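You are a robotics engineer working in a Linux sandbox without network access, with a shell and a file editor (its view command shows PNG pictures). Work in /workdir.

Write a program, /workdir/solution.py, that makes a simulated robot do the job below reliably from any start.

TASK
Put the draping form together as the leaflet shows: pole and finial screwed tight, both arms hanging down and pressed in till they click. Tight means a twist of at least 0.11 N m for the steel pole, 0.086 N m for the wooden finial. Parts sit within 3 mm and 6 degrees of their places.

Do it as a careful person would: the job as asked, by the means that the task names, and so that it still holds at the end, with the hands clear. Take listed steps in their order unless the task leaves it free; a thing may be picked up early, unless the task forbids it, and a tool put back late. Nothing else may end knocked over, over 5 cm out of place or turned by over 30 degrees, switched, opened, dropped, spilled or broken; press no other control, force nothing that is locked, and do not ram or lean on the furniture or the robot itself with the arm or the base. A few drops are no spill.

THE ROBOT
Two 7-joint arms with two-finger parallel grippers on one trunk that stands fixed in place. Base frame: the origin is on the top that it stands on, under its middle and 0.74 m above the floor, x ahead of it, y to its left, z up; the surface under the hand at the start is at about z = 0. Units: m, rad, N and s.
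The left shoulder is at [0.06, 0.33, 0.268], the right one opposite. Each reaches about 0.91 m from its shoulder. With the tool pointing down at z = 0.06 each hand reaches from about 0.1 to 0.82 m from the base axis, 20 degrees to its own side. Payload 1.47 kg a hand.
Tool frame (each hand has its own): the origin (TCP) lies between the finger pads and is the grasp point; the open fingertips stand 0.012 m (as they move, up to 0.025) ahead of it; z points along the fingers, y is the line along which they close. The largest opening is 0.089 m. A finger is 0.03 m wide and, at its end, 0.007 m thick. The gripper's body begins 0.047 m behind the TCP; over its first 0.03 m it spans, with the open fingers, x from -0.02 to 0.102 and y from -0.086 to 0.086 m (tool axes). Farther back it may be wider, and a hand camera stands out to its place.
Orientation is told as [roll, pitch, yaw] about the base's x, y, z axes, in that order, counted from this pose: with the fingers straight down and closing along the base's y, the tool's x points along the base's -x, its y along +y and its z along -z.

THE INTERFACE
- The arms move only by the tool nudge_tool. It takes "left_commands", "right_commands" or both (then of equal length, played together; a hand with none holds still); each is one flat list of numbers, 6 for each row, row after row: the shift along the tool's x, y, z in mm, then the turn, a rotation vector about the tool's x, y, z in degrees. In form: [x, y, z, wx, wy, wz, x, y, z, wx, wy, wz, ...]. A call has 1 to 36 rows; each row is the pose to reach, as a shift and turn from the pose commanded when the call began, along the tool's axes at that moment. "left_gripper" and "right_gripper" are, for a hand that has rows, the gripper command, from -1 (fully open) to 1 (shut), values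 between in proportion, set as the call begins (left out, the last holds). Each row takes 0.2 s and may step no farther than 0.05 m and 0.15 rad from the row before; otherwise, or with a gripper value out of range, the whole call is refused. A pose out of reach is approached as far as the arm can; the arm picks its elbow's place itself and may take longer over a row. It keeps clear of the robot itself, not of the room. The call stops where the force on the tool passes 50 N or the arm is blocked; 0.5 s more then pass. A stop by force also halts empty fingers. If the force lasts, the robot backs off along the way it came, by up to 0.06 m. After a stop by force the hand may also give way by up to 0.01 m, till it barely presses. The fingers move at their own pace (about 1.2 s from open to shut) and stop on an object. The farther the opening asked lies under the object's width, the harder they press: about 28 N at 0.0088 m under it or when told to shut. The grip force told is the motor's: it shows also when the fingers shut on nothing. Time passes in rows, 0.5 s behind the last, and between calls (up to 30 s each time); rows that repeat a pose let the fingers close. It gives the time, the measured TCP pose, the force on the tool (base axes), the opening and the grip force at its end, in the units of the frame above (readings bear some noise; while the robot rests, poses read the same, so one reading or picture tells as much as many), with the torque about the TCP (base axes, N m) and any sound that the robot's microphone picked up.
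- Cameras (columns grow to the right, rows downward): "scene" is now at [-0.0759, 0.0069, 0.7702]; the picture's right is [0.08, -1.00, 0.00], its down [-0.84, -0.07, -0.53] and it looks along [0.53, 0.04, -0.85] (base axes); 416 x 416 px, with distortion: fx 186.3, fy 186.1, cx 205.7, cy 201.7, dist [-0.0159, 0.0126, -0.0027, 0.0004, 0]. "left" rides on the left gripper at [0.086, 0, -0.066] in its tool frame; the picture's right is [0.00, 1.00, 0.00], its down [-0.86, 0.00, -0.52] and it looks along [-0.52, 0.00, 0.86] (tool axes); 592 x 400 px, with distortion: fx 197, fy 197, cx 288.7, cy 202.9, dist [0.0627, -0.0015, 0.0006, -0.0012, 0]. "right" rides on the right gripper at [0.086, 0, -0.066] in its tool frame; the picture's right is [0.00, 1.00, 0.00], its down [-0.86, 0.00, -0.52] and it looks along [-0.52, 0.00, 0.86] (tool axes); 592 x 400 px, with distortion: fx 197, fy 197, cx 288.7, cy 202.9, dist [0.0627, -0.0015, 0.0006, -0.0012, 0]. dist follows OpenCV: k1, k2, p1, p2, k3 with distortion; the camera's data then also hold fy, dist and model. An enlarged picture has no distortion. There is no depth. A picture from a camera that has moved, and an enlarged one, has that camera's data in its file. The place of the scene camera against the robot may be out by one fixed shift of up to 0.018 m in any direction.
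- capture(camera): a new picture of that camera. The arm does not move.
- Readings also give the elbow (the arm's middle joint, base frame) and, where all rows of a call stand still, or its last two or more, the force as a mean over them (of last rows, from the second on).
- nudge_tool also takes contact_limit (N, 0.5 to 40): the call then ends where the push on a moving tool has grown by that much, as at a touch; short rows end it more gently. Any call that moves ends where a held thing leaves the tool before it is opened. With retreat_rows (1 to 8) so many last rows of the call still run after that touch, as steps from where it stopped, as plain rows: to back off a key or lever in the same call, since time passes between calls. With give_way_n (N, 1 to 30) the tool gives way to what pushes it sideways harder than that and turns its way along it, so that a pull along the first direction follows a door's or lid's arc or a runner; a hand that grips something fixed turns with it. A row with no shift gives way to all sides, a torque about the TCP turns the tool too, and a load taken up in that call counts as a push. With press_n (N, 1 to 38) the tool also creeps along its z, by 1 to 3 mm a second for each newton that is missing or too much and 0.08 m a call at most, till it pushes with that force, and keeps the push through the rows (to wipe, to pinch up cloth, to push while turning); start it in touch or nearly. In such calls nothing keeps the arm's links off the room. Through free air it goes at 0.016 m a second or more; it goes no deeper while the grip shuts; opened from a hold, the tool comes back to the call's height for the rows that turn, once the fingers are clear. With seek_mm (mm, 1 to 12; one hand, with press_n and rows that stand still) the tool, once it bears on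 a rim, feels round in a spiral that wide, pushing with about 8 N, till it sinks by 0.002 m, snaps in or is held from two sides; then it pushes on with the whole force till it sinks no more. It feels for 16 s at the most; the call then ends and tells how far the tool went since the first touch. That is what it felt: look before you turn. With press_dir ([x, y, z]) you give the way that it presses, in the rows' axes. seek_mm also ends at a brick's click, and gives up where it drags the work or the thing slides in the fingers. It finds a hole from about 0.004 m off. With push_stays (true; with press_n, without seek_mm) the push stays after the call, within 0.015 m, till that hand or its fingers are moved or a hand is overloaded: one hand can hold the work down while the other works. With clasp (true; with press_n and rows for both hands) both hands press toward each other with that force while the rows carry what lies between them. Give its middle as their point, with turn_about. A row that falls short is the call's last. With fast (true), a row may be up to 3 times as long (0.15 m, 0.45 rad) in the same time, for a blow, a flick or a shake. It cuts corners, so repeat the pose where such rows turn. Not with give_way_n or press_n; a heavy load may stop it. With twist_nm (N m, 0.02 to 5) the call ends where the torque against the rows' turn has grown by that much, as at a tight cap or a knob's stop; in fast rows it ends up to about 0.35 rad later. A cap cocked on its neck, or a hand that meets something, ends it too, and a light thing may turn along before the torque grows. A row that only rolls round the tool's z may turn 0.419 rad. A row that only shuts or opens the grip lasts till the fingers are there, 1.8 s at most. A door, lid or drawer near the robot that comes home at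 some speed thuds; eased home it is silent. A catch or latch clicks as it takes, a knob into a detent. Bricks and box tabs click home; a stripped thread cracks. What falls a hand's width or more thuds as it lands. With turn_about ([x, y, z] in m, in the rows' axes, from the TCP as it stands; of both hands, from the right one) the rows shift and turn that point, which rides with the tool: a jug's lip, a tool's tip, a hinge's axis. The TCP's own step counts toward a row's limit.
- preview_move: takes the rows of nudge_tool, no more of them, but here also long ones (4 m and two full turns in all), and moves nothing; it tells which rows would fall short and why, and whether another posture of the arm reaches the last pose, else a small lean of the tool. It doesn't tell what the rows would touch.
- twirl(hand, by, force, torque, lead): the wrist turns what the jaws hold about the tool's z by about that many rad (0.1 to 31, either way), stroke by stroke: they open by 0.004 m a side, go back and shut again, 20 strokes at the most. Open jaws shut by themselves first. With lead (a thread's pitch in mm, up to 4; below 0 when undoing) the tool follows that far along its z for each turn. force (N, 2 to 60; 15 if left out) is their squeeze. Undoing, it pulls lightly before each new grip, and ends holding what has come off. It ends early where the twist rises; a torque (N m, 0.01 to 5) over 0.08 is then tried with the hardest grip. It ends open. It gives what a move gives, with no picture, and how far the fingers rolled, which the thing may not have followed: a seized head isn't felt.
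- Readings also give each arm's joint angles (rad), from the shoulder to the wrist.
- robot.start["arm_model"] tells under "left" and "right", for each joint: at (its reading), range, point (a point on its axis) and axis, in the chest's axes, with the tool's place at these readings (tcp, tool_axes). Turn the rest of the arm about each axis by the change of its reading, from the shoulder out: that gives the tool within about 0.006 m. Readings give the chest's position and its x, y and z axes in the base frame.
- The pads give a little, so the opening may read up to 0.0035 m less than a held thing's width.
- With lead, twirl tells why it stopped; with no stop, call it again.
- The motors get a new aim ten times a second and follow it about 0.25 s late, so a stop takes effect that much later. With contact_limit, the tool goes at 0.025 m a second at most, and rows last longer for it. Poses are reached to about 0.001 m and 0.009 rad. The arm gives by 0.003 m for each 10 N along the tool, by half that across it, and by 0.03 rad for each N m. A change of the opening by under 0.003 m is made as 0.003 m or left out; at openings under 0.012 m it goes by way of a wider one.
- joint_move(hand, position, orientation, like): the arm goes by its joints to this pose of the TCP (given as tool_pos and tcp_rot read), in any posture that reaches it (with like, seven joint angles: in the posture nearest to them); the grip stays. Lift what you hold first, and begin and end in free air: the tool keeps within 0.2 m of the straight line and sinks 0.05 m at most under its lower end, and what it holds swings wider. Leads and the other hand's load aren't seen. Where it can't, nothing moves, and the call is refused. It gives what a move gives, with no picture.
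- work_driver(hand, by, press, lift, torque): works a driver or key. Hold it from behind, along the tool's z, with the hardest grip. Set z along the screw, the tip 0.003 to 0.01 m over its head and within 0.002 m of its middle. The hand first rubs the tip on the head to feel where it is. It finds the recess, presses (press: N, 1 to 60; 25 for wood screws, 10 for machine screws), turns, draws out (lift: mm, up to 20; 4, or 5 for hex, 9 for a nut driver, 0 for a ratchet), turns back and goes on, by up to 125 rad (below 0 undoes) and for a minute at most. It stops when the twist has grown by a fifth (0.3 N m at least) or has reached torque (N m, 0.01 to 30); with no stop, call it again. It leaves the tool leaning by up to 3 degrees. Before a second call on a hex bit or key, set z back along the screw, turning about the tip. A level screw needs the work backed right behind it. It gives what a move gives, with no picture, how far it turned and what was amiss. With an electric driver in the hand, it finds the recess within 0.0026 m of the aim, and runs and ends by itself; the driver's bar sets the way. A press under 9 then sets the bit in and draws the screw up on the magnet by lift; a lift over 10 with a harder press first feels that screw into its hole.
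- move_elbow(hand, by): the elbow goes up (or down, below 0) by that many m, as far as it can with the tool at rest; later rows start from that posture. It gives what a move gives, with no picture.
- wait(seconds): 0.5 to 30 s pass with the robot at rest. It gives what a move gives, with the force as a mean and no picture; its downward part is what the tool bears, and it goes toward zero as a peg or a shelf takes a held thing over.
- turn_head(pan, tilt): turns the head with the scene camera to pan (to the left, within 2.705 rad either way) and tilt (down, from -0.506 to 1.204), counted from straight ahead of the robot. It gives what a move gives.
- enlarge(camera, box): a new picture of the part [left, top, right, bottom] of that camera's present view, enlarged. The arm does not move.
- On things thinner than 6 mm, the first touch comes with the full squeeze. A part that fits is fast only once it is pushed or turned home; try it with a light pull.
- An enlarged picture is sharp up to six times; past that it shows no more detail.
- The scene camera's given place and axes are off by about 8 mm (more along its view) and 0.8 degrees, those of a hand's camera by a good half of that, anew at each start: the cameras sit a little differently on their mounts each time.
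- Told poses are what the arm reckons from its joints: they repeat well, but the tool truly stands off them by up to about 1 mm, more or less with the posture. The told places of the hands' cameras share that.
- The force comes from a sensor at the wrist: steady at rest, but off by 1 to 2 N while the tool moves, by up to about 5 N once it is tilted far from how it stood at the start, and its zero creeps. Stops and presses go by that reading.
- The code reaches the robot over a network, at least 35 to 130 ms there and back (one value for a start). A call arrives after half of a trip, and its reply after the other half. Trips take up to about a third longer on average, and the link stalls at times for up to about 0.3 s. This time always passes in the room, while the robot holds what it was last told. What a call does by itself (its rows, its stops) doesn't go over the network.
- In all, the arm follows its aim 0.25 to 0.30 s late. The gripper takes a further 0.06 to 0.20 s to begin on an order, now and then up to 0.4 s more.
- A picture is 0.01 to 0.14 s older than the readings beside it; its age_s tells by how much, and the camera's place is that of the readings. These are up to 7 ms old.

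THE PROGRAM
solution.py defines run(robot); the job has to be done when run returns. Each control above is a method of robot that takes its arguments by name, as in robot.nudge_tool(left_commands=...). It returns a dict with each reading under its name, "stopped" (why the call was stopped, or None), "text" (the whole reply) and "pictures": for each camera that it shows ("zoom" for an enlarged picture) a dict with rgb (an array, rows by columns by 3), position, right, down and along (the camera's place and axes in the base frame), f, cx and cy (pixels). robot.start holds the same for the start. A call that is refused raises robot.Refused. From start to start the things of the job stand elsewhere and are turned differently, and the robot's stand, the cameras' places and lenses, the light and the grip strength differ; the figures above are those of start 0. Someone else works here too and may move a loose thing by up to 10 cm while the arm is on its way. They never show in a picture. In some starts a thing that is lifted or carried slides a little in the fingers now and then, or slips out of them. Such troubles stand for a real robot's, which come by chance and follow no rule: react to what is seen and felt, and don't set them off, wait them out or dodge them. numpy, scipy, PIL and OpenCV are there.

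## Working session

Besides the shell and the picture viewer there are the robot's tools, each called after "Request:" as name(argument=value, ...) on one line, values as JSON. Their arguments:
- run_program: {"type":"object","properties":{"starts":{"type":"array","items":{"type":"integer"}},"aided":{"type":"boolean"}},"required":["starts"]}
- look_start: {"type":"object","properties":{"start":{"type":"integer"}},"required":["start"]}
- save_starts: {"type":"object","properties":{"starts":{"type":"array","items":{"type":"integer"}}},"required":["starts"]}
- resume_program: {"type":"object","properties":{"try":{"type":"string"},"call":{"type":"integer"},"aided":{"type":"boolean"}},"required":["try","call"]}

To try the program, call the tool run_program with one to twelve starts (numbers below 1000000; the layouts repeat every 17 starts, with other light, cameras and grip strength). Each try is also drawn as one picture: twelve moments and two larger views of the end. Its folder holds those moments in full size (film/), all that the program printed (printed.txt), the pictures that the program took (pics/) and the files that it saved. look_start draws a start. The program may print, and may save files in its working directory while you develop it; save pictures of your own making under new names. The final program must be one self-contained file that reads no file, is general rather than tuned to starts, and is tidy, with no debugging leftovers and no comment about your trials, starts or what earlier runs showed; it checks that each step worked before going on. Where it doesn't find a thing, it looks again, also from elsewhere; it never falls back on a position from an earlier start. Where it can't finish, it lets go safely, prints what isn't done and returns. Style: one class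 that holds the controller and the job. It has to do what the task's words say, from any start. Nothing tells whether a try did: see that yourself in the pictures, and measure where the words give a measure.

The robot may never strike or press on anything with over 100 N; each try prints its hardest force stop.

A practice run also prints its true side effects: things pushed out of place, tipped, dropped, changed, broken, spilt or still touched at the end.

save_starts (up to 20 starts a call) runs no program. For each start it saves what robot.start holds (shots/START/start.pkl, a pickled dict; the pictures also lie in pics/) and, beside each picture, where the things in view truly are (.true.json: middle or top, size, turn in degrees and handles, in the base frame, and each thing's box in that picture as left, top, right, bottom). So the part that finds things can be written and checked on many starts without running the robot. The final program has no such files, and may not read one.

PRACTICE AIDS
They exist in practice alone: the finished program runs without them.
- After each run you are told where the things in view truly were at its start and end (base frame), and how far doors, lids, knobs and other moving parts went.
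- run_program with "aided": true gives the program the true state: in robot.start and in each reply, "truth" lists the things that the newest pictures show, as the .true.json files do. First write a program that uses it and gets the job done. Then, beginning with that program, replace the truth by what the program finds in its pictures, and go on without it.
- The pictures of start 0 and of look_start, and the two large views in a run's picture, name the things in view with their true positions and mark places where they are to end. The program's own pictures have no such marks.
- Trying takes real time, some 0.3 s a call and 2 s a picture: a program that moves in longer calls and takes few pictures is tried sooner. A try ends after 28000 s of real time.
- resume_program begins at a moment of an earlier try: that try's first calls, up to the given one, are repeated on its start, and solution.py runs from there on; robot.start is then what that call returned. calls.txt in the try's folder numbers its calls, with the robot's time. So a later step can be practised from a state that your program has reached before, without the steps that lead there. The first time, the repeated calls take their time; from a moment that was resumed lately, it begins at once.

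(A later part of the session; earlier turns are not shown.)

```bash
cd /workdir; cat src/30_vision.py src/35_finding.py
```

```text
    # ---- Pictures ----

    def view_of(self, camera, picture):
        """A picture without distortion, with the camera's pose and the state of both hands."""
        fx, fy = picture['f'], picture.get('fy', picture['f'])
        lens = np.array([[fx, 0, picture['cx']], [0, fy, picture['cy']], [0, 0, 1]])
        rgb = np.asarray(picture['rgb'])
        if picture.get('dist') is not None:
            rgb = cv2.undistort(rgb, lens, np.array(picture['dist'], float))
        return SimpleNamespace(
            camera=camera, rgb=rgb, lens=lens, told=frame(picture['position'], picture['along'], picture['down']),
            tools={hand: self.tool(hand) for hand in HANDS}, openings={hand: self.opening(hand) for hand in HANDS},
            balls=self.robot_balls(camera))

    def robot_balls(self, camera):
        """Centres and radii of the balls round as much of the robot as can block this camera's view."""
        balls = [self.standing_balls(hand, balls=HAND_BALLS[:0 if hand == camera else None]) for hand in HANDS]
        balls.append((np.array([(0, 0, .04), (.03, 0, .09), (-.01, 0, .14)]), np.array([.058, .045, .04])))
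        return [np.concatenate(field) for field in zip(*balls)]

    def capture(self, camera):
        self.lenses[camera] = self.call('capture', camera=camera)['pictures'][camera]
        return self.view_of(camera, self.lenses[camera])

    def eye(self, view):
        return view.told @ self.mounts[view.camera]

    @staticmethod
    def pixels(lens, points):
        """Where points given in the camera's frame appear."""
        return (points @ lens.T)[..., :2] / np.maximum(points[..., 2:], 1e-4)

    def zoom(self, camera, points, margin=0.008):
        """An enlarged picture that holds these points."""
        start = self.lenses[camera]
        told = (frame(start['position'], start['along'], start['down']) if camera == 'scene'
                else self.tool(camera) @ HAND_CAMERA)
        seen = place(inverse(told @ self.mounts[camera]), np.reshape(points, (-1, 3)))
        spots = start['f'] * seen[:, :2] / np.maximum(seen[:, 2:], 0.01) + (start['cx'], start['cy'])
        size = np.array(np.shape(start['rgb'])[1::-1])
        span = np.ptp(spots, axis=0) + 2 * margin * start['f'] / max(seen[:, 2].mean(), 0.05)
        half = size * np.clip((span / size).max(), 1 / 6, 0.9) / 2
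        middle = np.clip((spots.min(axis=0) + spots.max(axis=0)) / 2, half, size - half)
        corners = np.rint(np.r_[middle - half, middle + half]).astype(int).tolist()
        return self.view_of(camera, self.call('enlarge', camera=camera, box=corners)['pictures']['zoom'])

    def panorama(self, camera, points, scale):
        """A picture that holds these points, enlarged by the scale and pieced together from as many tiles as that takes."""
        whole = self.capture(camera)
        size = np.array(whole.rgb.shape[1::-1])
        spots = self.pixels(whole.lens, place(inverse(self.eye(whole)), points))
        low, high = np.clip([spots.min(axis=0), spots.max(axis=0)], 0, size).astype(int)
        lens = np.diag([scale, scale, 1.0]) @ (whole.lens - np.outer((*low, 0), Z))
        canvas = tuple(((high - low) * scale).astype(int).tolist())
        rgb = cv2.warpPerspective(whole.rgb, lens @ inverse(whole.lens), canvas)
        tile = (size / scale).astype(int)
        counts = np.ceil((high - low) / (tile - 3)).astype(int)
        for left in np.linspace(low[0], high[0] - tile[0], counts[0]):
            for top in np.linspace(low[1], high[1] - tile[1], counts[1]):
                corner = np.clip((left, top), 0, size - tile).astype(int)
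                piece = self.view_of(camera, self.call(
                    'enlarge', camera=camera, box=np.r_[corner, corner + tile].tolist())['pictures']['zoom'])
                warp = lens @ whole.told[:3, :3].T @ piece.told[:3, :3] @ inverse(piece.lens)
                cv2.warpPerspective(piece.rgb, warp, canvas, rgb, borderMode=cv2.BORDER_TRANSPARENT)
        whole.rgb, whole.lens = rgb, lens
        return whole

    # ---- Fitting shapes to pictures ----

    @staticmethod
    def hidden(points, triangles, slack=0.8 * MM):
        """Which points, given in the camera's frame, lie behind one of the triangles."""
        first, second, third = triangles.transpose(1, 0, 2)
        sides = np.stack([np.cross(first, second), np.cross(second, third), np.cross(third, first)])
        volume = (sides[0] * third).sum(axis=1)
        sides, volume = sides[:, volume < -1e-14], volume[volume < -1e-14]
        ranges = np.linalg.norm(points, axis=1, keepdims=True)
        shares = (points / ranges) @ sides.transpose(0, 2, 1)
        return ((shares.max(axis=0) < 0) & (shares.sum(axis=0) * (ranges - slack) < volume)).any(axis=1)

    def behind_robot(self, view, points):
        """Which points, given in the camera's frame, lie behind the robot's arms."""
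        centres = place(inverse(self.eye(view)), view.balls[0])
        ranges = np.linalg.norm(points, axis=1, keepdims=True)
        along = (points / ranges) @ centres.T
        return (((centres ** 2).sum(axis=1) - along ** 2 < view.balls[1] ** 2) & (along > 0) & (along < ranges)).any(axis=1)

    def outline(self, view, skin, pose, screens=(), spacing=5):
        """Points along the visible edges of a skin whose pose is given in the camera's frame.

        Gives the edge and the share along it for each point, and the edge's normal in the picture."""
        edges = skin.edges
        sight = place(inverse(pose), np.zeros(3)) - edges[:, :2].mean(axis=1)
        facing = np.einsum('eka,ea->ek', edges[:, 2:], unit(sight))
        ends = place(pose, edges[:, :2])
        chosen = np.flatnonzero(((facing[:, 0] * facing[:, 1] < 0) | (skin.sharp & (facing.min(axis=1) > 0.12)))
                                & (ends[:, :, 2].min(axis=1) > 0.02))
        spots = self.pixels(view.lens, ends[chosen])
        lengths = np.minimum(np.linalg.norm(spots[:, 1] - spots[:, 0], axis=1), 2000)
        marks = np.arange(spacing / 2, lengths.sum(), spacing)
        index = np.searchsorted(np.cumsum(lengths), marks)
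        edge, share = chosen[index], 1 - (np.cumsum(lengths)[index] - marks) / lengths[index]
        normals = unit(spots[index, 1] - spots[index, 0])[:, ::-1] * (1, -1)
        points = ends[edge, 0] + share[:, None] * (ends[edge, 1] - ends[edge, 0])
        at = self.pixels(view.lens, points)
        keep = np.flatnonzero(((at > 4) & (at < np.array(view.rgb.shape[1::-1]) - 5)).all(axis=1))
        keep = keep[~self.hidden(points[keep], np.concatenate([place(pose, skin.triangles), *screens]))
                    & ~self.behind_robot(view, points[keep])]
        return edge[keep], share[keep], normals[keep]

    @staticmethod
    def slopes(view, blur):
        """The picture's colour gradients at one scale."""
        cache = view.__dict__.setdefault('slopes', {})
        if blur not in cache:
            smooth = cv2.GaussianBlur(np.sqrt(view.rgb.astype(np.float32)), (0, 0), blur)
            cache[blur] = [cv2.Sobel(smooth, cv2.CV_32F, 1 - axis, axis, scale=blur / 8) for axis in range(2)]
        return cache[blur]

    def contrast(self, view, spots, normals, blur):
        """How sharply the colour changes along the normals at these places (points by tries by 2)."""
        spots = spots.astype(np.float32)
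        across, down = (cv2.remap(slope, spots[..., 0], spots[..., 1], cv2.INTER_LINEAR) for slope in self.slopes(view, blur))
        return np.linalg.norm(across * normals[:, None, :1] + down * normals[:, None, 1:], axis=2)

    def find_edges(self, view, spots, normals, reach):
        """For each place, the way along its normal to the best edge within reach, and that edge's weight."""
        steps = np.arange(-reach - 1, reach + 1.1, 0.5)
        strength = self.contrast(view, spots[:, None] + steps[:, None] * normals[:, None], normals,
                                 1.0 if reach < 8 else 1.6)
        left, middle, right = strength[:, :-2], strength[:, 1:-1], strength[:, 2:]
        merit = np.sqrt(middle) * ((middle >= left) & (middle > right)) * np.exp(-(steps[1:-1] / reach) ** 2)
        pick = np.arange(len(spots)), merit.argmax(axis=1)
        offset = 0.25 * (right - left)[pick] / np.maximum((2 * middle - left - right)[pick], 1e-6)
        weight = np.clip((middle[pick] - 0.05) / 0.15, 0, 1) * (merit[pick] > 0)
        return steps[1:-1][pick[1]] + np.clip(offset, -0.25, 0.25), weight

    def screens(self, view, without=()):
        """Triangles, in the camera's frame, of both grippers and of all known things but those named."""
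        inward = inverse(self.eye(view))
        triangles = [place(inward @ pose, self.kind(name).skin.triangles)
                     for name, pose in self.things.items() if pose is not None and name not in without]
        for hand in HANDS:
            half, tip = view.openings[hand] / 2 / MM, fingertip_reach(view.openings[hand]) / MM
            skins = [slab((-23, -52, -160), (23, 52, -46))] + [
                slab(low, high, turn(Z * angle)) for angle in (0, np.pi) for low, high in (
                    ((-16.5, half - 1, tip - 45), (16.5, half + 8.5, tip + 1.2)),
                    ((-16.5, half, tip - 45), (16.5, half + 16, tip - 8)),
                    ((-15, half * 0.4, -60), (15, half + 30, tip - 40)))]
            triangles.append(place(inward @ view.tools[hand], joined(*skins).triangles))
        return triangles

    def guess(self, name, pose, spread, hand=None, pivot=None):
        """A thing to be fitted. Its pose is in the base frame, or in the tool frame of the hand that holds it.

        The spread tells how far it may be off: along the pivot's axes in mm, and about them in degrees."""
        kind = self.kind(name)
        return SimpleNamespace(names=[name], skin=kind.skin, pose=pose, hand=hand, score=0.0, count=0,
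                               spread=np.array(spread) * np.repeat((MM, DEG), 3),
                               pivot=shift(place(pose, kind.middle)) if pivot is None else pivot)

    def joint_guess(self, things, spread):
        """Several things, given with their poses, to be fitted as one; the guess has the pose of the first."""
        name, pose = next(iter(things.items()))
        guess = self.guess(name, pose, spread)
        guess.names = list(things)
        guess.skin = joined(*[moved(self.kind(name).skin, inverse(pose) @ things[name]) for name in things])
        return guess

    def fit(self, views, guesses, reaches=(14, 8, 4, 2.5), camera=None):
        """Moves the guesses, and the named camera on its mount, until their outlines lie on the pictures' edges.

        Each guess gets its new pose and, as its score, the share of its outline that has an edge under it."""
        spread = np.concatenate([guess.spread for guess in guesses]
                                + [np.repeat((5 * MM, 0.6 * DEG), 3) * (camera is not None)])
        free = np.flatnonzero(spread > 0)
        state = np.zeros(len(free))
        screens = [self.screens(view, [name for guess in guesses for name in guess.names]) for view in views]

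        def unpack(state):
            full = np.zeros(len(spread))
            full[free] = state * spread[free]
            moves = [shift(move[:3]) @ turn(move[3:]) for move in full.reshape(-1, 6)]
            poses = [guess.pivot @ move @ inverse(guess.pivot) @ guess.pose for guess, move in zip(guesses, moves)]
            inward = [inverse(self.eye(view) @ moves[-1] if view.camera == camera else self.eye(view)) for view in views]
            return poses, moves[-1], [[eye @ (view.tools[guess.hand] @ pose if guess.hand else pose)
                                       for guess, pose in zip(guesses, poses)] for view, eye in zip(views, inward)]

        def misses(state):
            seen = unpack(state)[2]
            return np.concatenate([(self.pixels(views[v].lens, place(seen[v][g], points)) * normals).sum(axis=1) - goal
                                   for v, g, points, normals, goal in marks])

        for reach in reaches:
            marks, weights = [], []
            for v, (view, poses) in enumerate(zip(views, unpack(state)[2])):
                bodies = [place(pose, guess.skin.triangles) for guess, pose in zip(guesses, poses)]
                for g, guess in enumerate(guesses):
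                    edge, share, normals = self.outline(view, guess.skin, poses[g], bodies[:g] + bodies[g + 1:] + screens[v])
                    if len(edge):
                        ends = guess.skin.edges[edge]
                        points = ends[:, 0] + share[:, None] * (ends[:, 1] - ends[:, 0])
                        spots = self.pixels(view.lens, place(poses[g], points))
                        offset, weight = self.find_edges(view, spots, normals, reach)
                        marks.append((v, g, points, normals, (spots * normals).sum(axis=1) + offset))
                        weights.append(weight)
            if not marks:
                return
            weights = np.concatenate(weights)
            for _ in range(4):
                miss = misses(state)
                jacobian = np.array([misses(state + 1e-3 * step) - miss for step in np.eye(len(free))]).T / 1e-3
                trust = 0.2 * weights / (1 + (miss / (0.3 * reach)) ** 2) ** 2
                state -= np.linalg.solve(jacobian.T @ (trust[:, None] * jacobian) + np.eye(len(free)),
                                         jacobian.T @ (trust * miss) + state)
        owner = np.concatenate([np.full(len(points), g) for _, g, points, _, _ in marks])
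        hits = weights * (np.abs(misses(state)) < 1.5)
        poses, mount, _ = unpack(state)
        for g, guess in enumerate(guesses):
            guess.pose, guess.count = poses[g], int((owner == g).sum())
            guess.score = hits[owner == g].sum() / max(guess.count, 1)
        if camera is not None:
            self.mounts[camera] = self.mounts[camera] @ mount

    def best_fit(self, views, guesses, reaches=(20, 14, 8, 4, 2.5)):
        """Fits rival guesses one by one and gives the best."""
        for guess in guesses:
            self.fit(views, [guess], reaches)
        return max(guesses, key=lambda guess: guess.score)

    # ---- Looking ----

    @staticmethod
    def lookouts(target, distances, elevations, azimuths, rolls=(0, np.pi)):
        """Tool poses from which the hand's camera faces the target."""
        poses = []
        for distance in distances:
            for elevation in elevations:
                for azimuth in azimuths:
                    along = heading(azimuth) * np.cos(elevation) - Z * np.sin(elevation)
                    camera = frame(target - distance * along, along, heading(azimuth) * np.sin(elevation) + Z * np.cos(elevation))
                    poses += [camera @ turn(Z * roll) @ inverse(HAND_CAMERA) for roll in rolls]
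        return np.array(poses)

    def in_sight(self, hand, tools, target, radius, ignoring=()):
        """From which tool poses nothing stands between the hand's camera and a ball round the target."""
        eyes = (tools @ HAND_CAMERA)[:, :3, 3]
        shares = np.linspace(0.05, 0.97, 20)
        points = eyes[:, None] + shares[:, None] * (target - eyes)[:, None]
        scenery = self.scenery()
        clear = self.distances(points, scenery)[:, :, ~np.isin(scenery.names, ('table', 'unseen', *ignoring))].min(axis=2)
        balls = self.hand_balls(self.opening(OTHER[hand]))[0]
        centres, radii, _ = self.arm_balls(OTHER[hand], self.joints(OTHER[hand])[None], balls)
        clear = np.minimum(clear, (self.gaps(points, centres[0]) - radii).min(axis=2))
        return (clear > radius * shares).all(axis=1)

    def look_at(self, hand, target, radius, lookouts, ignoring=(), penalties=0):
        """Takes the hand's camera to the best of the lookouts and gives its picture of the target, or None."""
        penalties = penalties + np.where(self.in_sight(hand, lookouts, target, radius / 2, ignoring), 0, np.inf)
        lookouts, penalties = lookouts[np.isfinite(penalties)], penalties[np.isfinite(penalties)]
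        if not len(lookouts) or self.go_to_best(hand, lookouts[:, None], [self.situation(hand)], penalties) is None:
            return None
        self.rest(hand)
        return self.zoom(hand, target, radius)

    def calibrate(self, hand):
        """Finds how the hand's camera really sits on its mount, from pictures of the foot all round."""
        target, views = place(self.things['foot'], (0, 0, .02)), []
        for distance, elevation, azimuth in ((.24, 65, 0), (.24, 65, 90), (.24, 65, 180), (.24, 65, 270),
                                             (.19, 30, 300), (.19, 30, 60), (.15, 50, 180)):
            lookouts = self.lookouts(target, [distance], [elevation * DEG, (elevation + 12) * DEG],
                                     (azimuth + np.arange(-40, 41, 10)) * DEG, rolls=[0])
            views.append(self.look_at(hand, target, .075, lookouts, ['foot']))
        views = [view for view in views if view is not None]
        foot = self.guess('foot', self.things['foot'], (8, 8, .2, 0, 0, 0))
        self.fit(views, [foot], (30, 20, 14, 8, 4, 2.5), camera=hand)
        self.note('calibrated', hand, len(views), foot.score, foot.pose[:3, 3], self.mounts[hand][:3, 3] / MM, rotation_vector(self.mounts[hand]) / DEG)
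        self.things['foot'] = foot.pose

    def side_views(self, hand, target, radius):
        """Two nearly level pictures of a target, taken about a quarter turn apart."""
        lookouts = self.lookouts(target, (.19, .24), (2 * DEG, 12 * DEG), AROUND)
        views, penalties = [], np.zeros(len(lookouts))
        for _ in range(2):
            view = self.look_at(hand, target, radius, lookouts, self.form, penalties)
            if view is not None:
                views.append(view)
                penalties = 12 * ((lookouts @ HAND_CAMERA)[:, :3, 2] @ view.told[:3, 2]) ** 2
        return views


    # ---- Finding things ----

    @staticmethod
    def likeness(view, colour):
        """How near each pixel comes to a colour, from 0 to 1. The bluest part of the picture is taken for the table."""
        if not hasattr(view, 'tints'):
            red, green, blue = np.log(cv2.GaussianBlur(view.rgb.astype(np.float32), (0, 0), 0.8) + 4).transpose(2, 0, 1)
            tints = np.dstack([red - green, blue - green, green])
            view.tints = tints - np.median(tints[blue - red >= np.percentile(blue - red, 75)], axis=0)
        middle, spread = np.array(COLOURS[colour], np.float32)
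        return np.exp(-0.5 * (((view.tints - middle) / spread) ** 2).sum(axis=2))

    def sample(self, view, image, points, outside=0.0):
        """The values of an image of this view where these points of the room appear."""
        spots = self.pixels(view.lens, place(inverse(self.eye(view)), points)).clip(-9, 9999)
        return ndimage.map_coordinates(image, np.moveaxis(spots, -1, 0)[::-1], order=0, cval=outside)

    def covered(self, view, names=()):
        """The part of a picture that the robot or one of the named things takes up."""
        mask, inward = np.zeros(view.rgb.shape[:2], np.uint8), inverse(self.eye(view))
        ball = unit(np.random.default_rng(0).normal(size=(150, 3)))
        clouds = [centre + radius * ball for centre, radius in zip(*view.balls)]
        for cloud in clouds + [place(self.things[name], self.kind(name).points) for name in names]:
            cloud = place(inward, cloud)
            if cloud[:, 2].min() > 0.02:
                cv2.fillConvexPoly(mask, cv2.convexHull(self.pixels(view.lens, cloud).astype(np.int32)), 1)
        return mask > 0

    def find_table(self, view):
        """Finds the table's top. The room's walls run along its far edge and its right one."""
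        votes = np.where(self.covered(view), 0, self.likeness(view, 'table') - 0.4).astype(np.float32)
        steps = np.arange(-1.3, 1.3, 0.01)
        grid = np.dstack([*np.meshgrid(steps, steps), np.zeros((len(steps),) * 2)])
        best = -np.inf
        for angle in np.arange(-140, -39, 1.5) * DEG:
            sums = cv2.boxFilter(self.sample(view, votes, place(turn(Z * angle), grid)), -1,
                                 tuple(np.rint(TABLE_SIZE / 0.01).astype(int).tolist()), borderType=cv2.BORDER_CONSTANT)
            if sums.max() > best:
                best, self.table = sums.max(), turn(Z * angle) @ shift(grid.reshape(-1, 3)[sums.argmax()])
        right, far = TABLE_SIZE / 2
        self.walls = [box((-2, far, 0), (2, 2, 2), self.table), box((right + 0.05, -2, 0), (2, 2, 2), self.table)]

    def on_table(self, spots, margin=0.0):
        return (np.abs(place(inverse(self.table), spots)[..., :2]) < TABLE_SIZE / 2 - margin).all(axis=-1)

    def attitudes(self, name):
        """All the ways in which a thing can rest on the table with its middle over the origin."""
        kind, poses = self.kind(name), []
        for rest in kind.rests:
            span = kind.period if abs(rest[2, 2]) > 0.999 else 2 * np.pi
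            reach = np.linalg.norm(place(rest, kind.points - kind.middle)[:, :2], axis=1).max()
            count = int(span * reach / (2.5 * kind.grain)) + 1
            poses += [self.resting(name, turn(Z * span * index / count) @ rest, np.zeros(3)) for index in range(count)]
        return poses

    def colour_map(self, view, name):
        """Where a picture has the colour of a thing, with what is known to be something else left undecided."""
        colour = self.kind(name).colour
        alike = [other for other, pose in self.things.items() if pose is not None and other != name
                 and self.kind(other).colour in (colour, 'paper') and other != 'cage']
        return np.where(self.covered(view, alike), 0.2, self.likeness(view, colour)).astype(np.float32)

    def search(self, view, name, middle=(0.3, 0, 0), reach=0.75, count=4):
        """Guesses at where a thing lies within reach of a point of the table, the best first."""
        kind, inward = self.kind(name), inverse(self.eye(view))
        steps = np.arange(-reach, reach, kind.grain)
        grid = np.stack([*np.meshgrid(steps + middle[0], steps + middle[1], [0])], -1).reshape(-1, 3)
        grid = grid[self.on_table(grid)]
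        blur = float(np.clip(np.rint(0.6 * kind.grain * view.lens[0, 0] / np.linalg.norm(place(inward, middle))), 1, 12))
        colours = self.colour_map(view, name)
        soft = cv2.GaussianBlur(colours, (0, 0), blur / 2)
        grid = grid[self.sample(view, cv2.blur(colours, (int(6 * blur),) * 2), grid[:, None] + kind.middle[2] * Z * 0 + place(
            self.attitudes(name)[0], kind.samples[:6])).max(axis=1) > 0] if 0 else grid
        found = []
        for attitude in self.attitudes(name):
            spots = grid
            for number, least in ((3, 0.12), (12, 0.22), (48, 0.27)):
                shade = self.sample(view, soft, spots[:, None] + place(attitude, kind.samples[:number]), 0.2).mean(axis=1)
                spots, shade = spots[shade > least], shade[shade > least]
            cells = np.floor(spots[:, :2] / 0.15).astype(int) @ (1, 100)
            for cell in np.unique(cells):
                near = np.flatnonzero(cells == cell)
                near = near[np.argsort(-shade[near])[:300]]
                edge, share, normals = self.outline(view, kind.skin, inward @ shift(spots[near[0]]) @ attitude, spacing=3 * blur)
                if len(edge) > 8:
                    ends = place(attitude, kind.skin.edges[edge, :2])
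                    points = ends[:, 0] + share[:, None] * (ends[:, 1] - ends[:, 0])
                    contrast = self.contrast(view, self.pixels(view.lens, place(inward, points[:, None] + spots[near])), normals, blur)
                    merit = shade[near] * np.minimum(contrast / 0.4, 1).mean(axis=0)
                    found.append((merit.max(), shift(spots[near[merit.argmax()]]) @ attitude))
        guesses = []
        for _, pose in sorted(found, key=lambda item: -item[0]):
            centre = place(pose, kind.middle)
            rivals = [guess for guess in guesses if np.linalg.norm(guess.pivot[:3, 3] - centre) < 0.6 * kind.radius]
            if len(guesses) < 3 * count and len(rivals) < count and all(
                    np.linalg.norm(rotation_vector(inverse(rival.pose) @ pose)) > 0.5 for rival in rivals):
                guesses.append(self.loose_guess(name, pose))
        for guess in guesses:
            self.fit([view], [guess], [max(step * blur, 2.5) for step in (4, 2.5, 1.5, 0.8, 0)])
            guess.shade = self.sample(view, colours, place(guess.pose, kind.samples), 0.2).mean()
        return sorted(guesses, key=lambda guess: -guess.score * np.sqrt(guess.shade))

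    def loose_guess(self, name, pose):
        """A guess for a thing that rests on the table."""
        kind = self.kind(name)
        if name.startswith('arm'):
            return self.guess(name, pose, (5, 5, .3, 12, 0, 4), pivot=shift(place(pose @ LIMB, (0, 0, -.075))) @ turn(Z * bearing((pose @ LIMB)[:3, 2])))
        upright = abs(pose[2, 2]) > 0.99
        return self.guess(name, pose, (kind.grain / MM * 2,) * 2 + ((.3, 0, 0, 5 * (kind.period > 0)) if upright else (.5, 3, 3, 8)))
```

```bash
cd /workdir; cat src/40_handling.py src/60_job.py
```

```text
    # ---- Taking and setting down ----

    def park(self, hand):
        """Takes a hand up and out of the way, to its own side."""
        side = 1 if hand == 'left' else -1
        spots = [(.2, side * .56, .5), (.27, side * .5, .5), (.33, side * .42, .52), (.3, side * .33, .56)]
        if min(np.linalg.norm(self.tool(hand)[:3, 3] - spot) for spot in spots) > 0.01:
            tracks = [[shift(spot) @ turn(Z * angle) @ FINGERS_DOWN] for spot in spots for angle in AROUND[::3]]
            self.go_to_best(hand, tracks, [self.situation(hand)], np.repeat(np.arange(len(spots)), len(AROUND[::3])))

    @staticmethod
    def opening_for(width):
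        return min(width + 0.022, FULL_OPENING)

    def descents(self, hand, tools, top, touching, **changes):
        """Tracks that come straight down to these tool poses from a height, and their situations."""
        heights = np.linspace(top, 0, int(top / 0.05) + 2)
        close = self.situation(hand, touching=(*touching, 'table'), **changes)
        return (np.array([[shift(0, 0, height) @ tool for height in heights] for tool in tools]),
                [self.situation(hand, **changes)] + [close] * (len(heights) - 1))

    def pick_plan(self, hand, name, grip, pose=None, **changes):
        pose = self.things[name] if pose is None else pose
        return self.descents(hand, pose @ grip.tools, 0.075, [name], opening=self.opening_for(grip.width), load=None,
                             things={name: pose}, **changes)

    def seat(self, name):
        """Where a part of the stack belongs."""
        base, height, _ = SEATS[name]
        return self.things[base] @ shift(0, 0, height)

    def seat_plan(self, hand, name, hold, turns=AROUND, **changes):
        """Tracks that lower a part, held at the pose hold in the tool frame, onto its seat."""
        tools = [self.seat(name) @ turn(Z * angle) @ inverse(hold) for angle in turns]
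        top = SEATS[name][2] + (0.09 if name == 'cage' else 0.035)
        return self.descents(hand, tools, top, self.form, load=(name, hold), things={name: None}, **changes)

    def choose_grip(self, name):
        """The hand and the grip that can best take a part and bring it to its seat, or None."""
        best, choice = np.inf, None
        for hand in HANDS:
            for grip in GRIPS[name]:
                cost = grip.penalty + self.rate(hand, *self.pick_plan(hand, name, grip, other=None))[1].min()
                if cost < best:
                    cost += self.rate(hand, *self.seat_plan(
                        hand, name, inverse(grip.tools[0]), AROUND[::2], opening=grip.width, other=None))[1].min()
                self.note('  option', name, hand, cost)
                if cost < best:
                    best, choice = cost, (hand, grip)
        return choice

    def take(self, hand, name, grip):
        """Picks a thing up, after a last look at it."""
        self.park(OTHER[hand])
        self.set_opening(hand, self.opening_for(grip.width))
        index = self.go_to_best(hand, *self.pick_plan(hand, name, grip))
        if index is None:
            raise Setback(f'the {name} is out of reach')
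        for height in (0.075, 0.035):
            self.glide(hand, shift(0, 0, height) @ self.things[name] @ grip.tools[index], rest=1)
            self.look_closely(hand, name)
        goal = self.things[name] @ grip.tools[index]
        self.glide(hand, shift(0, 0, 0.03) @ goal)
        if self.glide(hand, goal, step=0.005, rest=1, contact_limit=6)['stopped']:
            self.glide(hand, shift(0, 0, 0.075) @ goal)
            raise Setback(f'the fingers met something on their way to the {name}')
        self.steer(hand, (0, 0, 0), goal[:3, 3], 0.8 * MM)
        self.set_opening(hand, 0)
        self.note('closed', name, self.opening(hand), self.now[hand + '_finger_force'], self.force(hand), (inverse(goal) @ self.tool(hand))[:3, 3] / MM)
        self.held[hand] = name, inverse(self.tool(hand)) @ self.things[name]
        self.things[name] = None
        self.slide(hand, 0.075 * Z, step=0.01, rest=1)
        self.note('lifted', name, self.opening(hand), self.force(hand))
        self.look_at_load(hand)

    def look_closely(self, hand, name):
        kind, pose = self.kind(name), self.things[name]
        view = self.zoom(hand, place(pose, kind.points), 0.012)
        spread = {'finial': (5, 5, .5, 3, 3, 8), 'arm': (5, 5, .3, 0, 0, 4)}.get(name.split()[0], (5, 5, .2, 0, 0, 4 * (kind.period > 0)))
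        guess = self.guess(name, pose, spread, pivot=shift(place(pose, kind.middle)))
        self.fit([view], [guess], (30, 20, 14, 8, 4, 2.5))
        self.note('close look', name, guess.score, guess.count, (guess.pose - pose)[:3, 3] / MM)
        if guess.score < 0.3:
            raise Setback(f'the {name} is not where it was')
        self.things[name] = guess.pose

    def load_pose(self, hand):
        return self.tool(hand) @ self.held[hand][1]

    def load_guess(self, hand):
        name, hold = self.held[hand]
        if name.startswith('arm'):
            along = place(inverse(hold @ LIMB), (0, 0, .012))[2]
            return self.guess(name, hold, (1.5, 1, 1.5, 1.5, 1.5, 5), hand=hand, pivot=hold @ LIMB @ shift(0, 0, along))
        return self.guess(name, hold, (2, .7, 2, .5, 2, .5), hand=hand, pivot=shift(0, 0, .012))

    def look_at_load(self, hand):
        name, hold = self.held[hand]
        load = self.load_guess(hand)
        self.fit([self.zoom(hand, place(self.load_pose(hand), self.kind(name).points))], [load], (20, 14, 8, 4, 2.5))
        self.note('load', name, load.score, load.count, (load.pose - hold)[:3, 3] / MM, rotation_vector(load.pose @ inverse(hold)) / DEG)
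        self.held[hand] = name, load.pose

    def form_guess(self, spread):
        """All that is put together so far, as one thing to be fitted."""
        return self.joint_guess({name: self.things[name] for name in self.form}, spread)

    def move_form(self, foot):
        change = foot @ inverse(self.things['foot'])
        self.things.update({name: change @ self.things[name] for name in self.form})

    def form_points(self):
        return np.concatenate([place(self.things[name], self.kind(name).points) for name in self.form])

    def look_at_form(self, hand):
        form = self.form_guess((4, 4, .2, 0, 0, 0))
        self.fit([self.zoom(hand, self.form_points())], [form], (20, 14, 8, 4, 2.5))
        self.note('form', form.score, form.count, (form.pose - self.things['foot'])[:3, 3] / MM)
        self.move_form(form.pose)

    def line_up(self, hand, views):
        """Measures the load and the form in the same pictures and brings the load's axis over its seat."""
        name, hold = self.held[hand]
        load, form = self.load_guess(hand), self.form_guess((1.5, 1.5, .3, 0, 0, 0))
        self.fit(views, [load, form])
        self.note('line up', name, load.score, load.count, (load.pose - hold)[:3, 3] / MM, form.score, form.count, (form.pose - self.things['foot'])[:3, 3] / MM)
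        self.held[hand] = name, load.pose
        self.move_form(form.pose)

    def gap(self, hand):
        """How high the load is over its seat."""
        return self.load_pose(hand)[2, 3] - self.seat(self.held[hand][0])[2, 3]

    def hover(self, hand, height):
        """Brings the load upright over its seat, at this height."""
        name, hold = self.held[hand]
        target = place(self.seat(name), (0, 0, height))
        self.glide(hand, frame(target, Z, self.load_pose(hand)[:3, 1]) @ inverse(hold), step=0.01, rest=1)
        mouth = np.array([0, 0, 0.062 if name == 'cage' else 0])
        self.steer(hand, place(hold, mouth), target + mouth)

    def lower(self, hand, low):
        """Lowers the load along its seat's axis till it touches something or is this high over the seat."""
        name, hold = self.held[hand]
        mouth = np.array([0, 0, 0.062 if name == 'cage' else 0])
        for height in np.linspace(self.gap(hand), low, int((self.gap(hand) - low) / 0.04) + 2)[1:]:
            way = place(self.seat(name), mouth + height * Z) - place(self.load_pose(hand), mouth)
            way[:2] *= 0.7
            if self.slide(hand, way, step=0.004, rest=1, contact_limit=4)['stopped']:
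                break
        self.note('lowered', name, self.gap(hand) / MM, self.force(hand), np.array(self.now[hand + '_torque']), (self.load_pose(hand) - self.seat(name))[:2, 3] / MM)

    def let_go(self, hand, width, rise):
        name = self.held[hand][0]
        self.things[name], self.held[hand] = self.load_pose(hand), None
        self.set_opening(hand, self.opening_for(width))
        self.slide(hand, rise * Z)

    def resting(self, name, pose, spot):
        """The thing turned as in this pose, lying on the table with its middle over a spot."""
        kind = self.kind(name)
        return shift(*(spot[:2] - place(pose, kind.middle)[:2]), -place(pose, kind.points)[:, 2].min()) @ pose

    def free_spots(self, name, count=8):
        """Places on the table with much room round them, the nearer to the thing the better."""
        spots = np.array([(x, y, 0.02) for x in np.arange(.18, .62, .03) for y in np.arange(-.42, .43, .03)])
        scenery = self.scenery({name: None})
        tall = self.distances(spots + 0.12 * Z, scenery)[:, scenery.names != 'table'].min(axis=1)
        low = self.distances(spots, scenery)[:, scenery.names != 'table'].min(axis=1)
        bases = np.min([np.linalg.norm((spots - arm.points[0])[:, :2], axis=1) for arm in self.arms.values()], axis=0)
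        reach = np.linalg.norm(self.kind(name).points - self.kind(name).middle, axis=1).max()
        merit = (np.minimum(low - reach, 0.08) + np.minimum(tall, 0.16) + np.minimum(bases, 0.3)
                 - 0.1 * np.linalg.norm(spots - self.things[name][:3, 3], axis=1))
        merit[low < reach + 0.025] = -np.inf
        chosen = []
        while len(chosen) < count and np.isfinite(merit.max()):
            chosen.append(spots[merit.argmax()])
            merit[np.linalg.norm(spots - chosen[-1], axis=1) < 0.09] = -np.inf
        return chosen

    @staticmethod
    def above_table(tool, width):
        """Whether the corners of the pads stay off the table."""
        corners = [(x, y * (width / 2 + 0.007), fingertip_reach(width)) for x in (-.015, .015) for y in (-1, 1)]
        return place(tool, corners)[:, 2].min() > 1.4 * MM

    def relocate(self, name, grips, attitude):
        """Sets a thing down on a free spot, turned like the attitude or about the vertical from it.

        Tells whether any of the grips allowed that."""
        poses = np.array([self.resting(name, turn(Z * angle) @ attitude, spot)
                          for spot in self.free_spots(name) for angle in AROUND[::2]])
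        grips = [grip for grip in grips if len(poses) and self.above_table(poses[0] @ grip.tools[0], grip.width)
                 and self.above_table(self.things[name] @ grip.tools[0], grip.width)]
        options = [(self.rate(hand, *self.pick_plan(hand, name, grip, other=None))[1].min(), hand, grip)
                   for hand in HANDS for grip in grips]
        best, choice = np.inf, None
        for cost, hand, grip in sorted(options, key=lambda option: option[0])[:8]:
            if cost + 1 < best:
                cost += self.rate(hand, *self.descents(
                    hand, poses @ grip.tools[0], 0.06, [], opening=self.opening_for(grip.width), other=None,
                    load=(name, inverse(grip.tools[0])), things={name: None}), tries=6)[1].min()
                self.note('  relocate option', hand, cost)
                if cost < best:
                    best, choice = cost, (hand, grip)
        if choice is None:
            return False
        hand, grip = choice
        self.take(hand, name, grip)
        hold = self.held[hand][1]
        if not self.kind(name).period:
            poses = np.array([frame(pose[:3, 3], pose[:3, 2], pose[:3, :3] @ grip.tools[0][:3, 1]) for pose in poses])
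            hold = frame(hold[:3, 3], hold[:3, 2], Y)
        tracks, situations = self.descents(hand, poses @ inverse(hold), 0.06, [], opening=self.opening_for(grip.width))
        index = self.go_to_best(hand, tracks, situations)
        if index is None:
            raise Setback(f'no place was found for the {name}')
        self.glide(hand, shift(0, 0, 0.015) @ tracks[index][-1], rest=1)
        self.look_at_load(hand)
        self.slide(hand, -Z * (place(self.load_pose(hand), self.kind(name).points)[:, 2].min() + 0.3 * MM),
                   step=0.003, rest=1, contact_limit=4)
        self.note('set down', name, place(self.load_pose(hand), self.kind(name).points)[:, 2].min() / MM, self.force(hand), self.load_pose(hand)[:3, 2])
        self.let_go(hand, grip.width, 0.06)
        self.look_closely(hand, name)
        return True

    # ---- The job ----

    def bring(self, name):
        """Takes a part of the stack and lowers it onto its seat; gives the hand, which still holds it."""
        choice = self.choose_grip(name)
        if choice is None:
            raise Setback(f'the {name} is out of reach')
        hand, grip = choice
        self.take(hand, name, grip)
        self.mark(name + '_taken')
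        tracks, situations = self.seat_plan(hand, name, self.held[hand][1])
        if self.go_to_best(hand, tracks, situations) is None:
            raise Setback(f'the {name} cannot be brought to its seat')
        entry = SEATS[name][2]
        for height in (self.gap(hand), entry + 0.008):
            self.hover(hand, height)
            tip = place(self.seat(name), (0, 0, entry + (0.062 if name == 'cage' else 0)))
            views = [self.zoom(hand, self.form_points()), self.zoom(hand, [tip, self.load_pose(hand)[:3, 3]], 0.03)]
            self.line_up(hand, views)
        self.hover(hand, entry + 0.005)
        self.mark(name + '_over')
        self.lower(hand, -0.002)
        return hand, grip

    def stack(self, name):
        hand, grip = self.bring(name)
        self.let_go(hand, grip.width, SEATS[name][2] + 0.03 if name in ('ring', 'cage') else 0.07)
        self.things[name] = frame(self.seat(name)[:3, 3], Z, self.things[name][:3, 1])
        self.form.append(name)

    def screw_pole(self):
        hand, grip = self.bring('pole')
        for _ in range(2):
            reply = self.call('twirl', hand=hand, by=31, force=60, torque=0.07, lead=1.25)
            self.note('twirl', reply['stopped'], reply['fingers rolled'])
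            if reply['stopped']:
                break
        self.aims[hand] = self.tool(hand)
        self.let_go(hand, grip.width, 0.07)
        self.things['pole'] = self.seat('pole')
        self.form.append('pole')
        self.look_at_form(hand)
        self.mark('pole_on')
        self.tighten_pole(hand)

    def tighten_pole(self, hand):
        """Takes the pole by its collar and swings the hand round it till the twist is well over what is asked."""
        axis = shift(self.things['pole'][:3, 3])
        swings = [axis @ turn(-Z * angle) @ inverse(axis) for angle in (0, 0.3, 0.6)]
        grasps = np.concatenate([self.things['pole'] @ grip.tools for grip in GRIPS['collar']])
        away = [unit(grasp[:3, 2] * (-1, -1, 0)) * 0.05 + 0.04 * Z for grasp in grasps]
        tracks = [[shift(back) @ grasp, shift(back / 3) @ grasp] + [swing @ grasp for swing in swings]
                  + [swings[-1] @ shift(back) @ grasp] for grasp, back in zip(grasps, away)]
        self.set_opening(hand, 0.047)
        index = self.go_to_best(hand, tracks, [self.situation(hand)] + [self.situation(hand, touching=self.form)] * 5)
        if index is None:
            raise Setback('the collar of the pole is out of reach')
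        self.glide(hand, tracks[index][1], rest=1)
        before = self.things['foot']
        self.look_at_form(hand)
        axis = shift(self.things['pole'][:3, 3])
        grasp = self.things['foot'] @ inverse(before) @ grasps[index]
        self.glide(hand, grasp, step=0.005, rest=1, contact_limit=6)
        self.steer(hand, (0, 0, 0), grasp[:3, 3])
        twists, unloaded = [0.0, 0.0], self.twist_about(hand, axis[:3, 3])
        self.set_opening(hand, 0)
        while len(twists) < 17 and min(twists[-2:]) < 0.2:
            self.glide(hand, axis @ turn(-Z * 0.04) @ inverse(axis) @ self.aims[hand], rest=1)
            twists.append(self.twist_about(hand, axis[:3, 3]) - unloaded)
        self.note('collar', index, np.array(twists), self.force(hand))
        self.set_opening(hand, 0.047)
        self.slide(hand, unit(self.tool(hand)[:3, 2] * (-1, -1, 0)) * 0.05 + 0.04 * Z)

    def twist_about(self, hand, point):
        """The torque on the tool about an upright axis through a point."""
        return (self.now[hand + '_torque'] + np.cross(self.tool(hand)[:3, 3] - point, self.force(hand)))[2]

    def stand_finial_up(self):
        """Tips the lying finial upright on the table, in as many regrasps as that takes."""
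        for _ in range(6):
            pose = self.things['finial']
            tilt = angle_between(pose[:3, 2], Z)
            self.note('finial tilt', tilt / DEG)
            if tilt < 0.3:
                return
            level = shift(place(pose, (0, 0, .023))) @ turn(Z * bearing(pose[:3, 2]))
            for goal in (FINIAL_TILTS[int(tilt > 1.8)], tilt):
                change = (tilt - goal) / DEG
                grips = [grip(0, .027, .006, side * lean, aside, [np.pi * (side < 0)], at=inverse(pose) @ level)
                         for lean in change / 2 + np.arange(-18, 19, 6) + 1e-3 for side in (1, -1)
                         for aside in [np.clip((abs(lean) - abs(lean - change) * (goal > 0)) / 50, -1, 1) * 0.006]]
                if self.relocate('finial', grips, turn(-level[:3, 1] * change * DEG) @ pose):
                    break
            else:
                break
        raise Setback('the finial could not be stood up')

    def hold_plan(self, hand, grips, **changes):
        """Tracks that bring the fingers straight on to the torso, and their situations."""
        torso = changes.get('things', self.things)['torso']
        tools = np.concatenate([torso @ grip.tools for grip in grips])
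        opening = self.opening_for(grips[0].width) * (grips[0].width > 0)
        close = self.situation(hand, opening, None, self.form, **changes)
        return (np.array([[tool @ shift(0, 0, -back) for back in (0.075, 0.035, 0)] for tool in tools]),
                [self.situation(hand, opening, None, **changes), close, close])

    @staticmethod
    def penalties(grips):
        return np.concatenate([np.full(len(grip.tools), grip.penalty) for grip in grips])

    def spun(self, angle):
        """Where the torso and all that it carries would be after a spin about the pole."""
        change = self.things['torso'] @ turn(Z * angle) @ inverse(self.things['torso'])
        return {name: change @ self.things[name] for name in self.form[self.form.index('torso'):]}

    def upper_guess(self, spread, angle=0.0):
        """The torso and all that it carries, as one thing to be fitted."""
        return self.joint_guess(self.spun(angle), spread)

    def move_upper(self, torso):
        change = torso @ inverse(self.things['torso'])
        self.things.update({name: change @ pose for name, pose in self.spun(0).items()})

    def look_at_torso(self, hand, angles=(0,)):
        """Finds how the torso stands and is turned, trying these spins from where it is thought to be."""
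        view = self.zoom(hand, place(self.things['torso'], PARTS['torso'].points), 0.015)
        upper = self.best_fit([view], [self.upper_guess((2, 2, .5, .4, .4, 6), angle) for angle in angles])
        self.note('upper', upper.score, upper.count, (upper.pose - self.things['torso'])[:3, 3] / MM, rotation_vector(upper.pose @ inverse(self.things['torso'])) / DEG)
        self.move_upper(upper.pose)

    def hold_torso(self, hand, **changes):
        """Takes the torso by the neck, with the jaws closing along the line of the shoulders."""
        grips = GRIPS['neck']
        self.set_opening(hand, self.opening_for(grips[0].width))
        tracks, situations = self.hold_plan(hand, grips, **changes)
        index = self.go_to_best(hand, tracks, situations, self.penalties(grips))
        if index is None:
            raise Setback('the torso cannot be held')
        grasp = inverse(self.things['torso']) @ tracks[index][-1]
        self.glide(hand, tracks[index][0], rest=1)
        self.look_at_torso(hand)
        goal = self.things['torso'] @ grasp
        self.glide(hand, goal @ shift(0, 0, -0.04))
        reply = self.glide(hand, goal, step=0.005, rest=1, contact_limit=4)
        self.steer(hand, (0, 0, 0), goal[:3, 3])
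        before = self.force(hand)
        self.set_opening(hand, 0)
        self.note('holding', index, reply['stopped'], self.opening(hand), self.force(hand) - before)

    def bar_shoulder(self, hand):
        """Puts the shut fingers in the way of the torso's shoulder, so that it cannot spin on the pole."""
        self.set_opening(hand, 0)
        tracks, situations = self.hold_plan(hand, GRIPS['stop'], other=self.swept_balls(OTHER[hand], self.gap(OTHER[hand])))
        index = self.go_to_best(hand, tracks, situations)
        if index is None:
            raise Setback('the torso cannot be kept from spinning')
        self.glide(hand, tracks[index][1])
        reply = self.glide(hand, tracks[index][2], step=0.005, contact_limit=3)
        self.note('bar', index, reply['stopped'])

    def release_torso(self, hand):
        self.set_opening(hand, self.opening_for(self.opening(hand)))
        self.glide(hand, self.aims[hand] @ shift(0, 0, -0.075))

    def swept_balls(self, hand, drop):
        """The balls of an arm whose hand spins about its axis, this far below where it is."""
        balls = self.hand_balls(0.036)[0]
        balls = np.vstack([np.c_[place(shift(0, 0, drop) @ turn(Z * angle), balls[:, :3]), balls[:, 3]] for angle in AROUND[::2]])
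        return self.standing_balls(hand, balls=balls)

    def screw_finial(self):
        self.stand_finial_up()
        self.mark('finial_up')
        hand, grip = self.choose_grip('finial')
        self.take(hand, 'finial', grip)
        self.go_to_best(hand, *self.seat_plan(hand, 'finial', self.held[hand][1]))
        self.bar_shoulder(OTHER[hand])
        for height in (0.025, 0.014):
            self.hover(hand, height)
            load, upper = self.load_guess(hand), self.upper_guess((2, 2, .5, .3, .3, 3))
            self.fit([self.zoom(hand, place(self.seat('finial'), [(0, 0, -.06), (0, 0, .06)]), 0.02)], [load, upper])
            self.note('line up', load.score, upper.score, (upper.pose - self.things['torso'])[:3, 3] / MM, (load.pose - self.held[hand][1])[:3, 3] / MM, load.pose[:3, 2])
            self.move_upper(upper.pose)
            self.held[hand] = 'finial', load.pose
        self.hover(hand, 0.012)
        self.lower(hand, -0.002)
        self.mark('finial_on')
        for _ in range(2):
            reply = self.call('twirl', hand=hand, by=31, force=60, torque=0.07, lead=1.0)
            self.note('twirl', reply['stopped'], reply['fingers rolled'], self.tool(hand)[:3, 3] / MM)
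            if reply['stopped']:
                break
        self.mark('finial_twirled')
```

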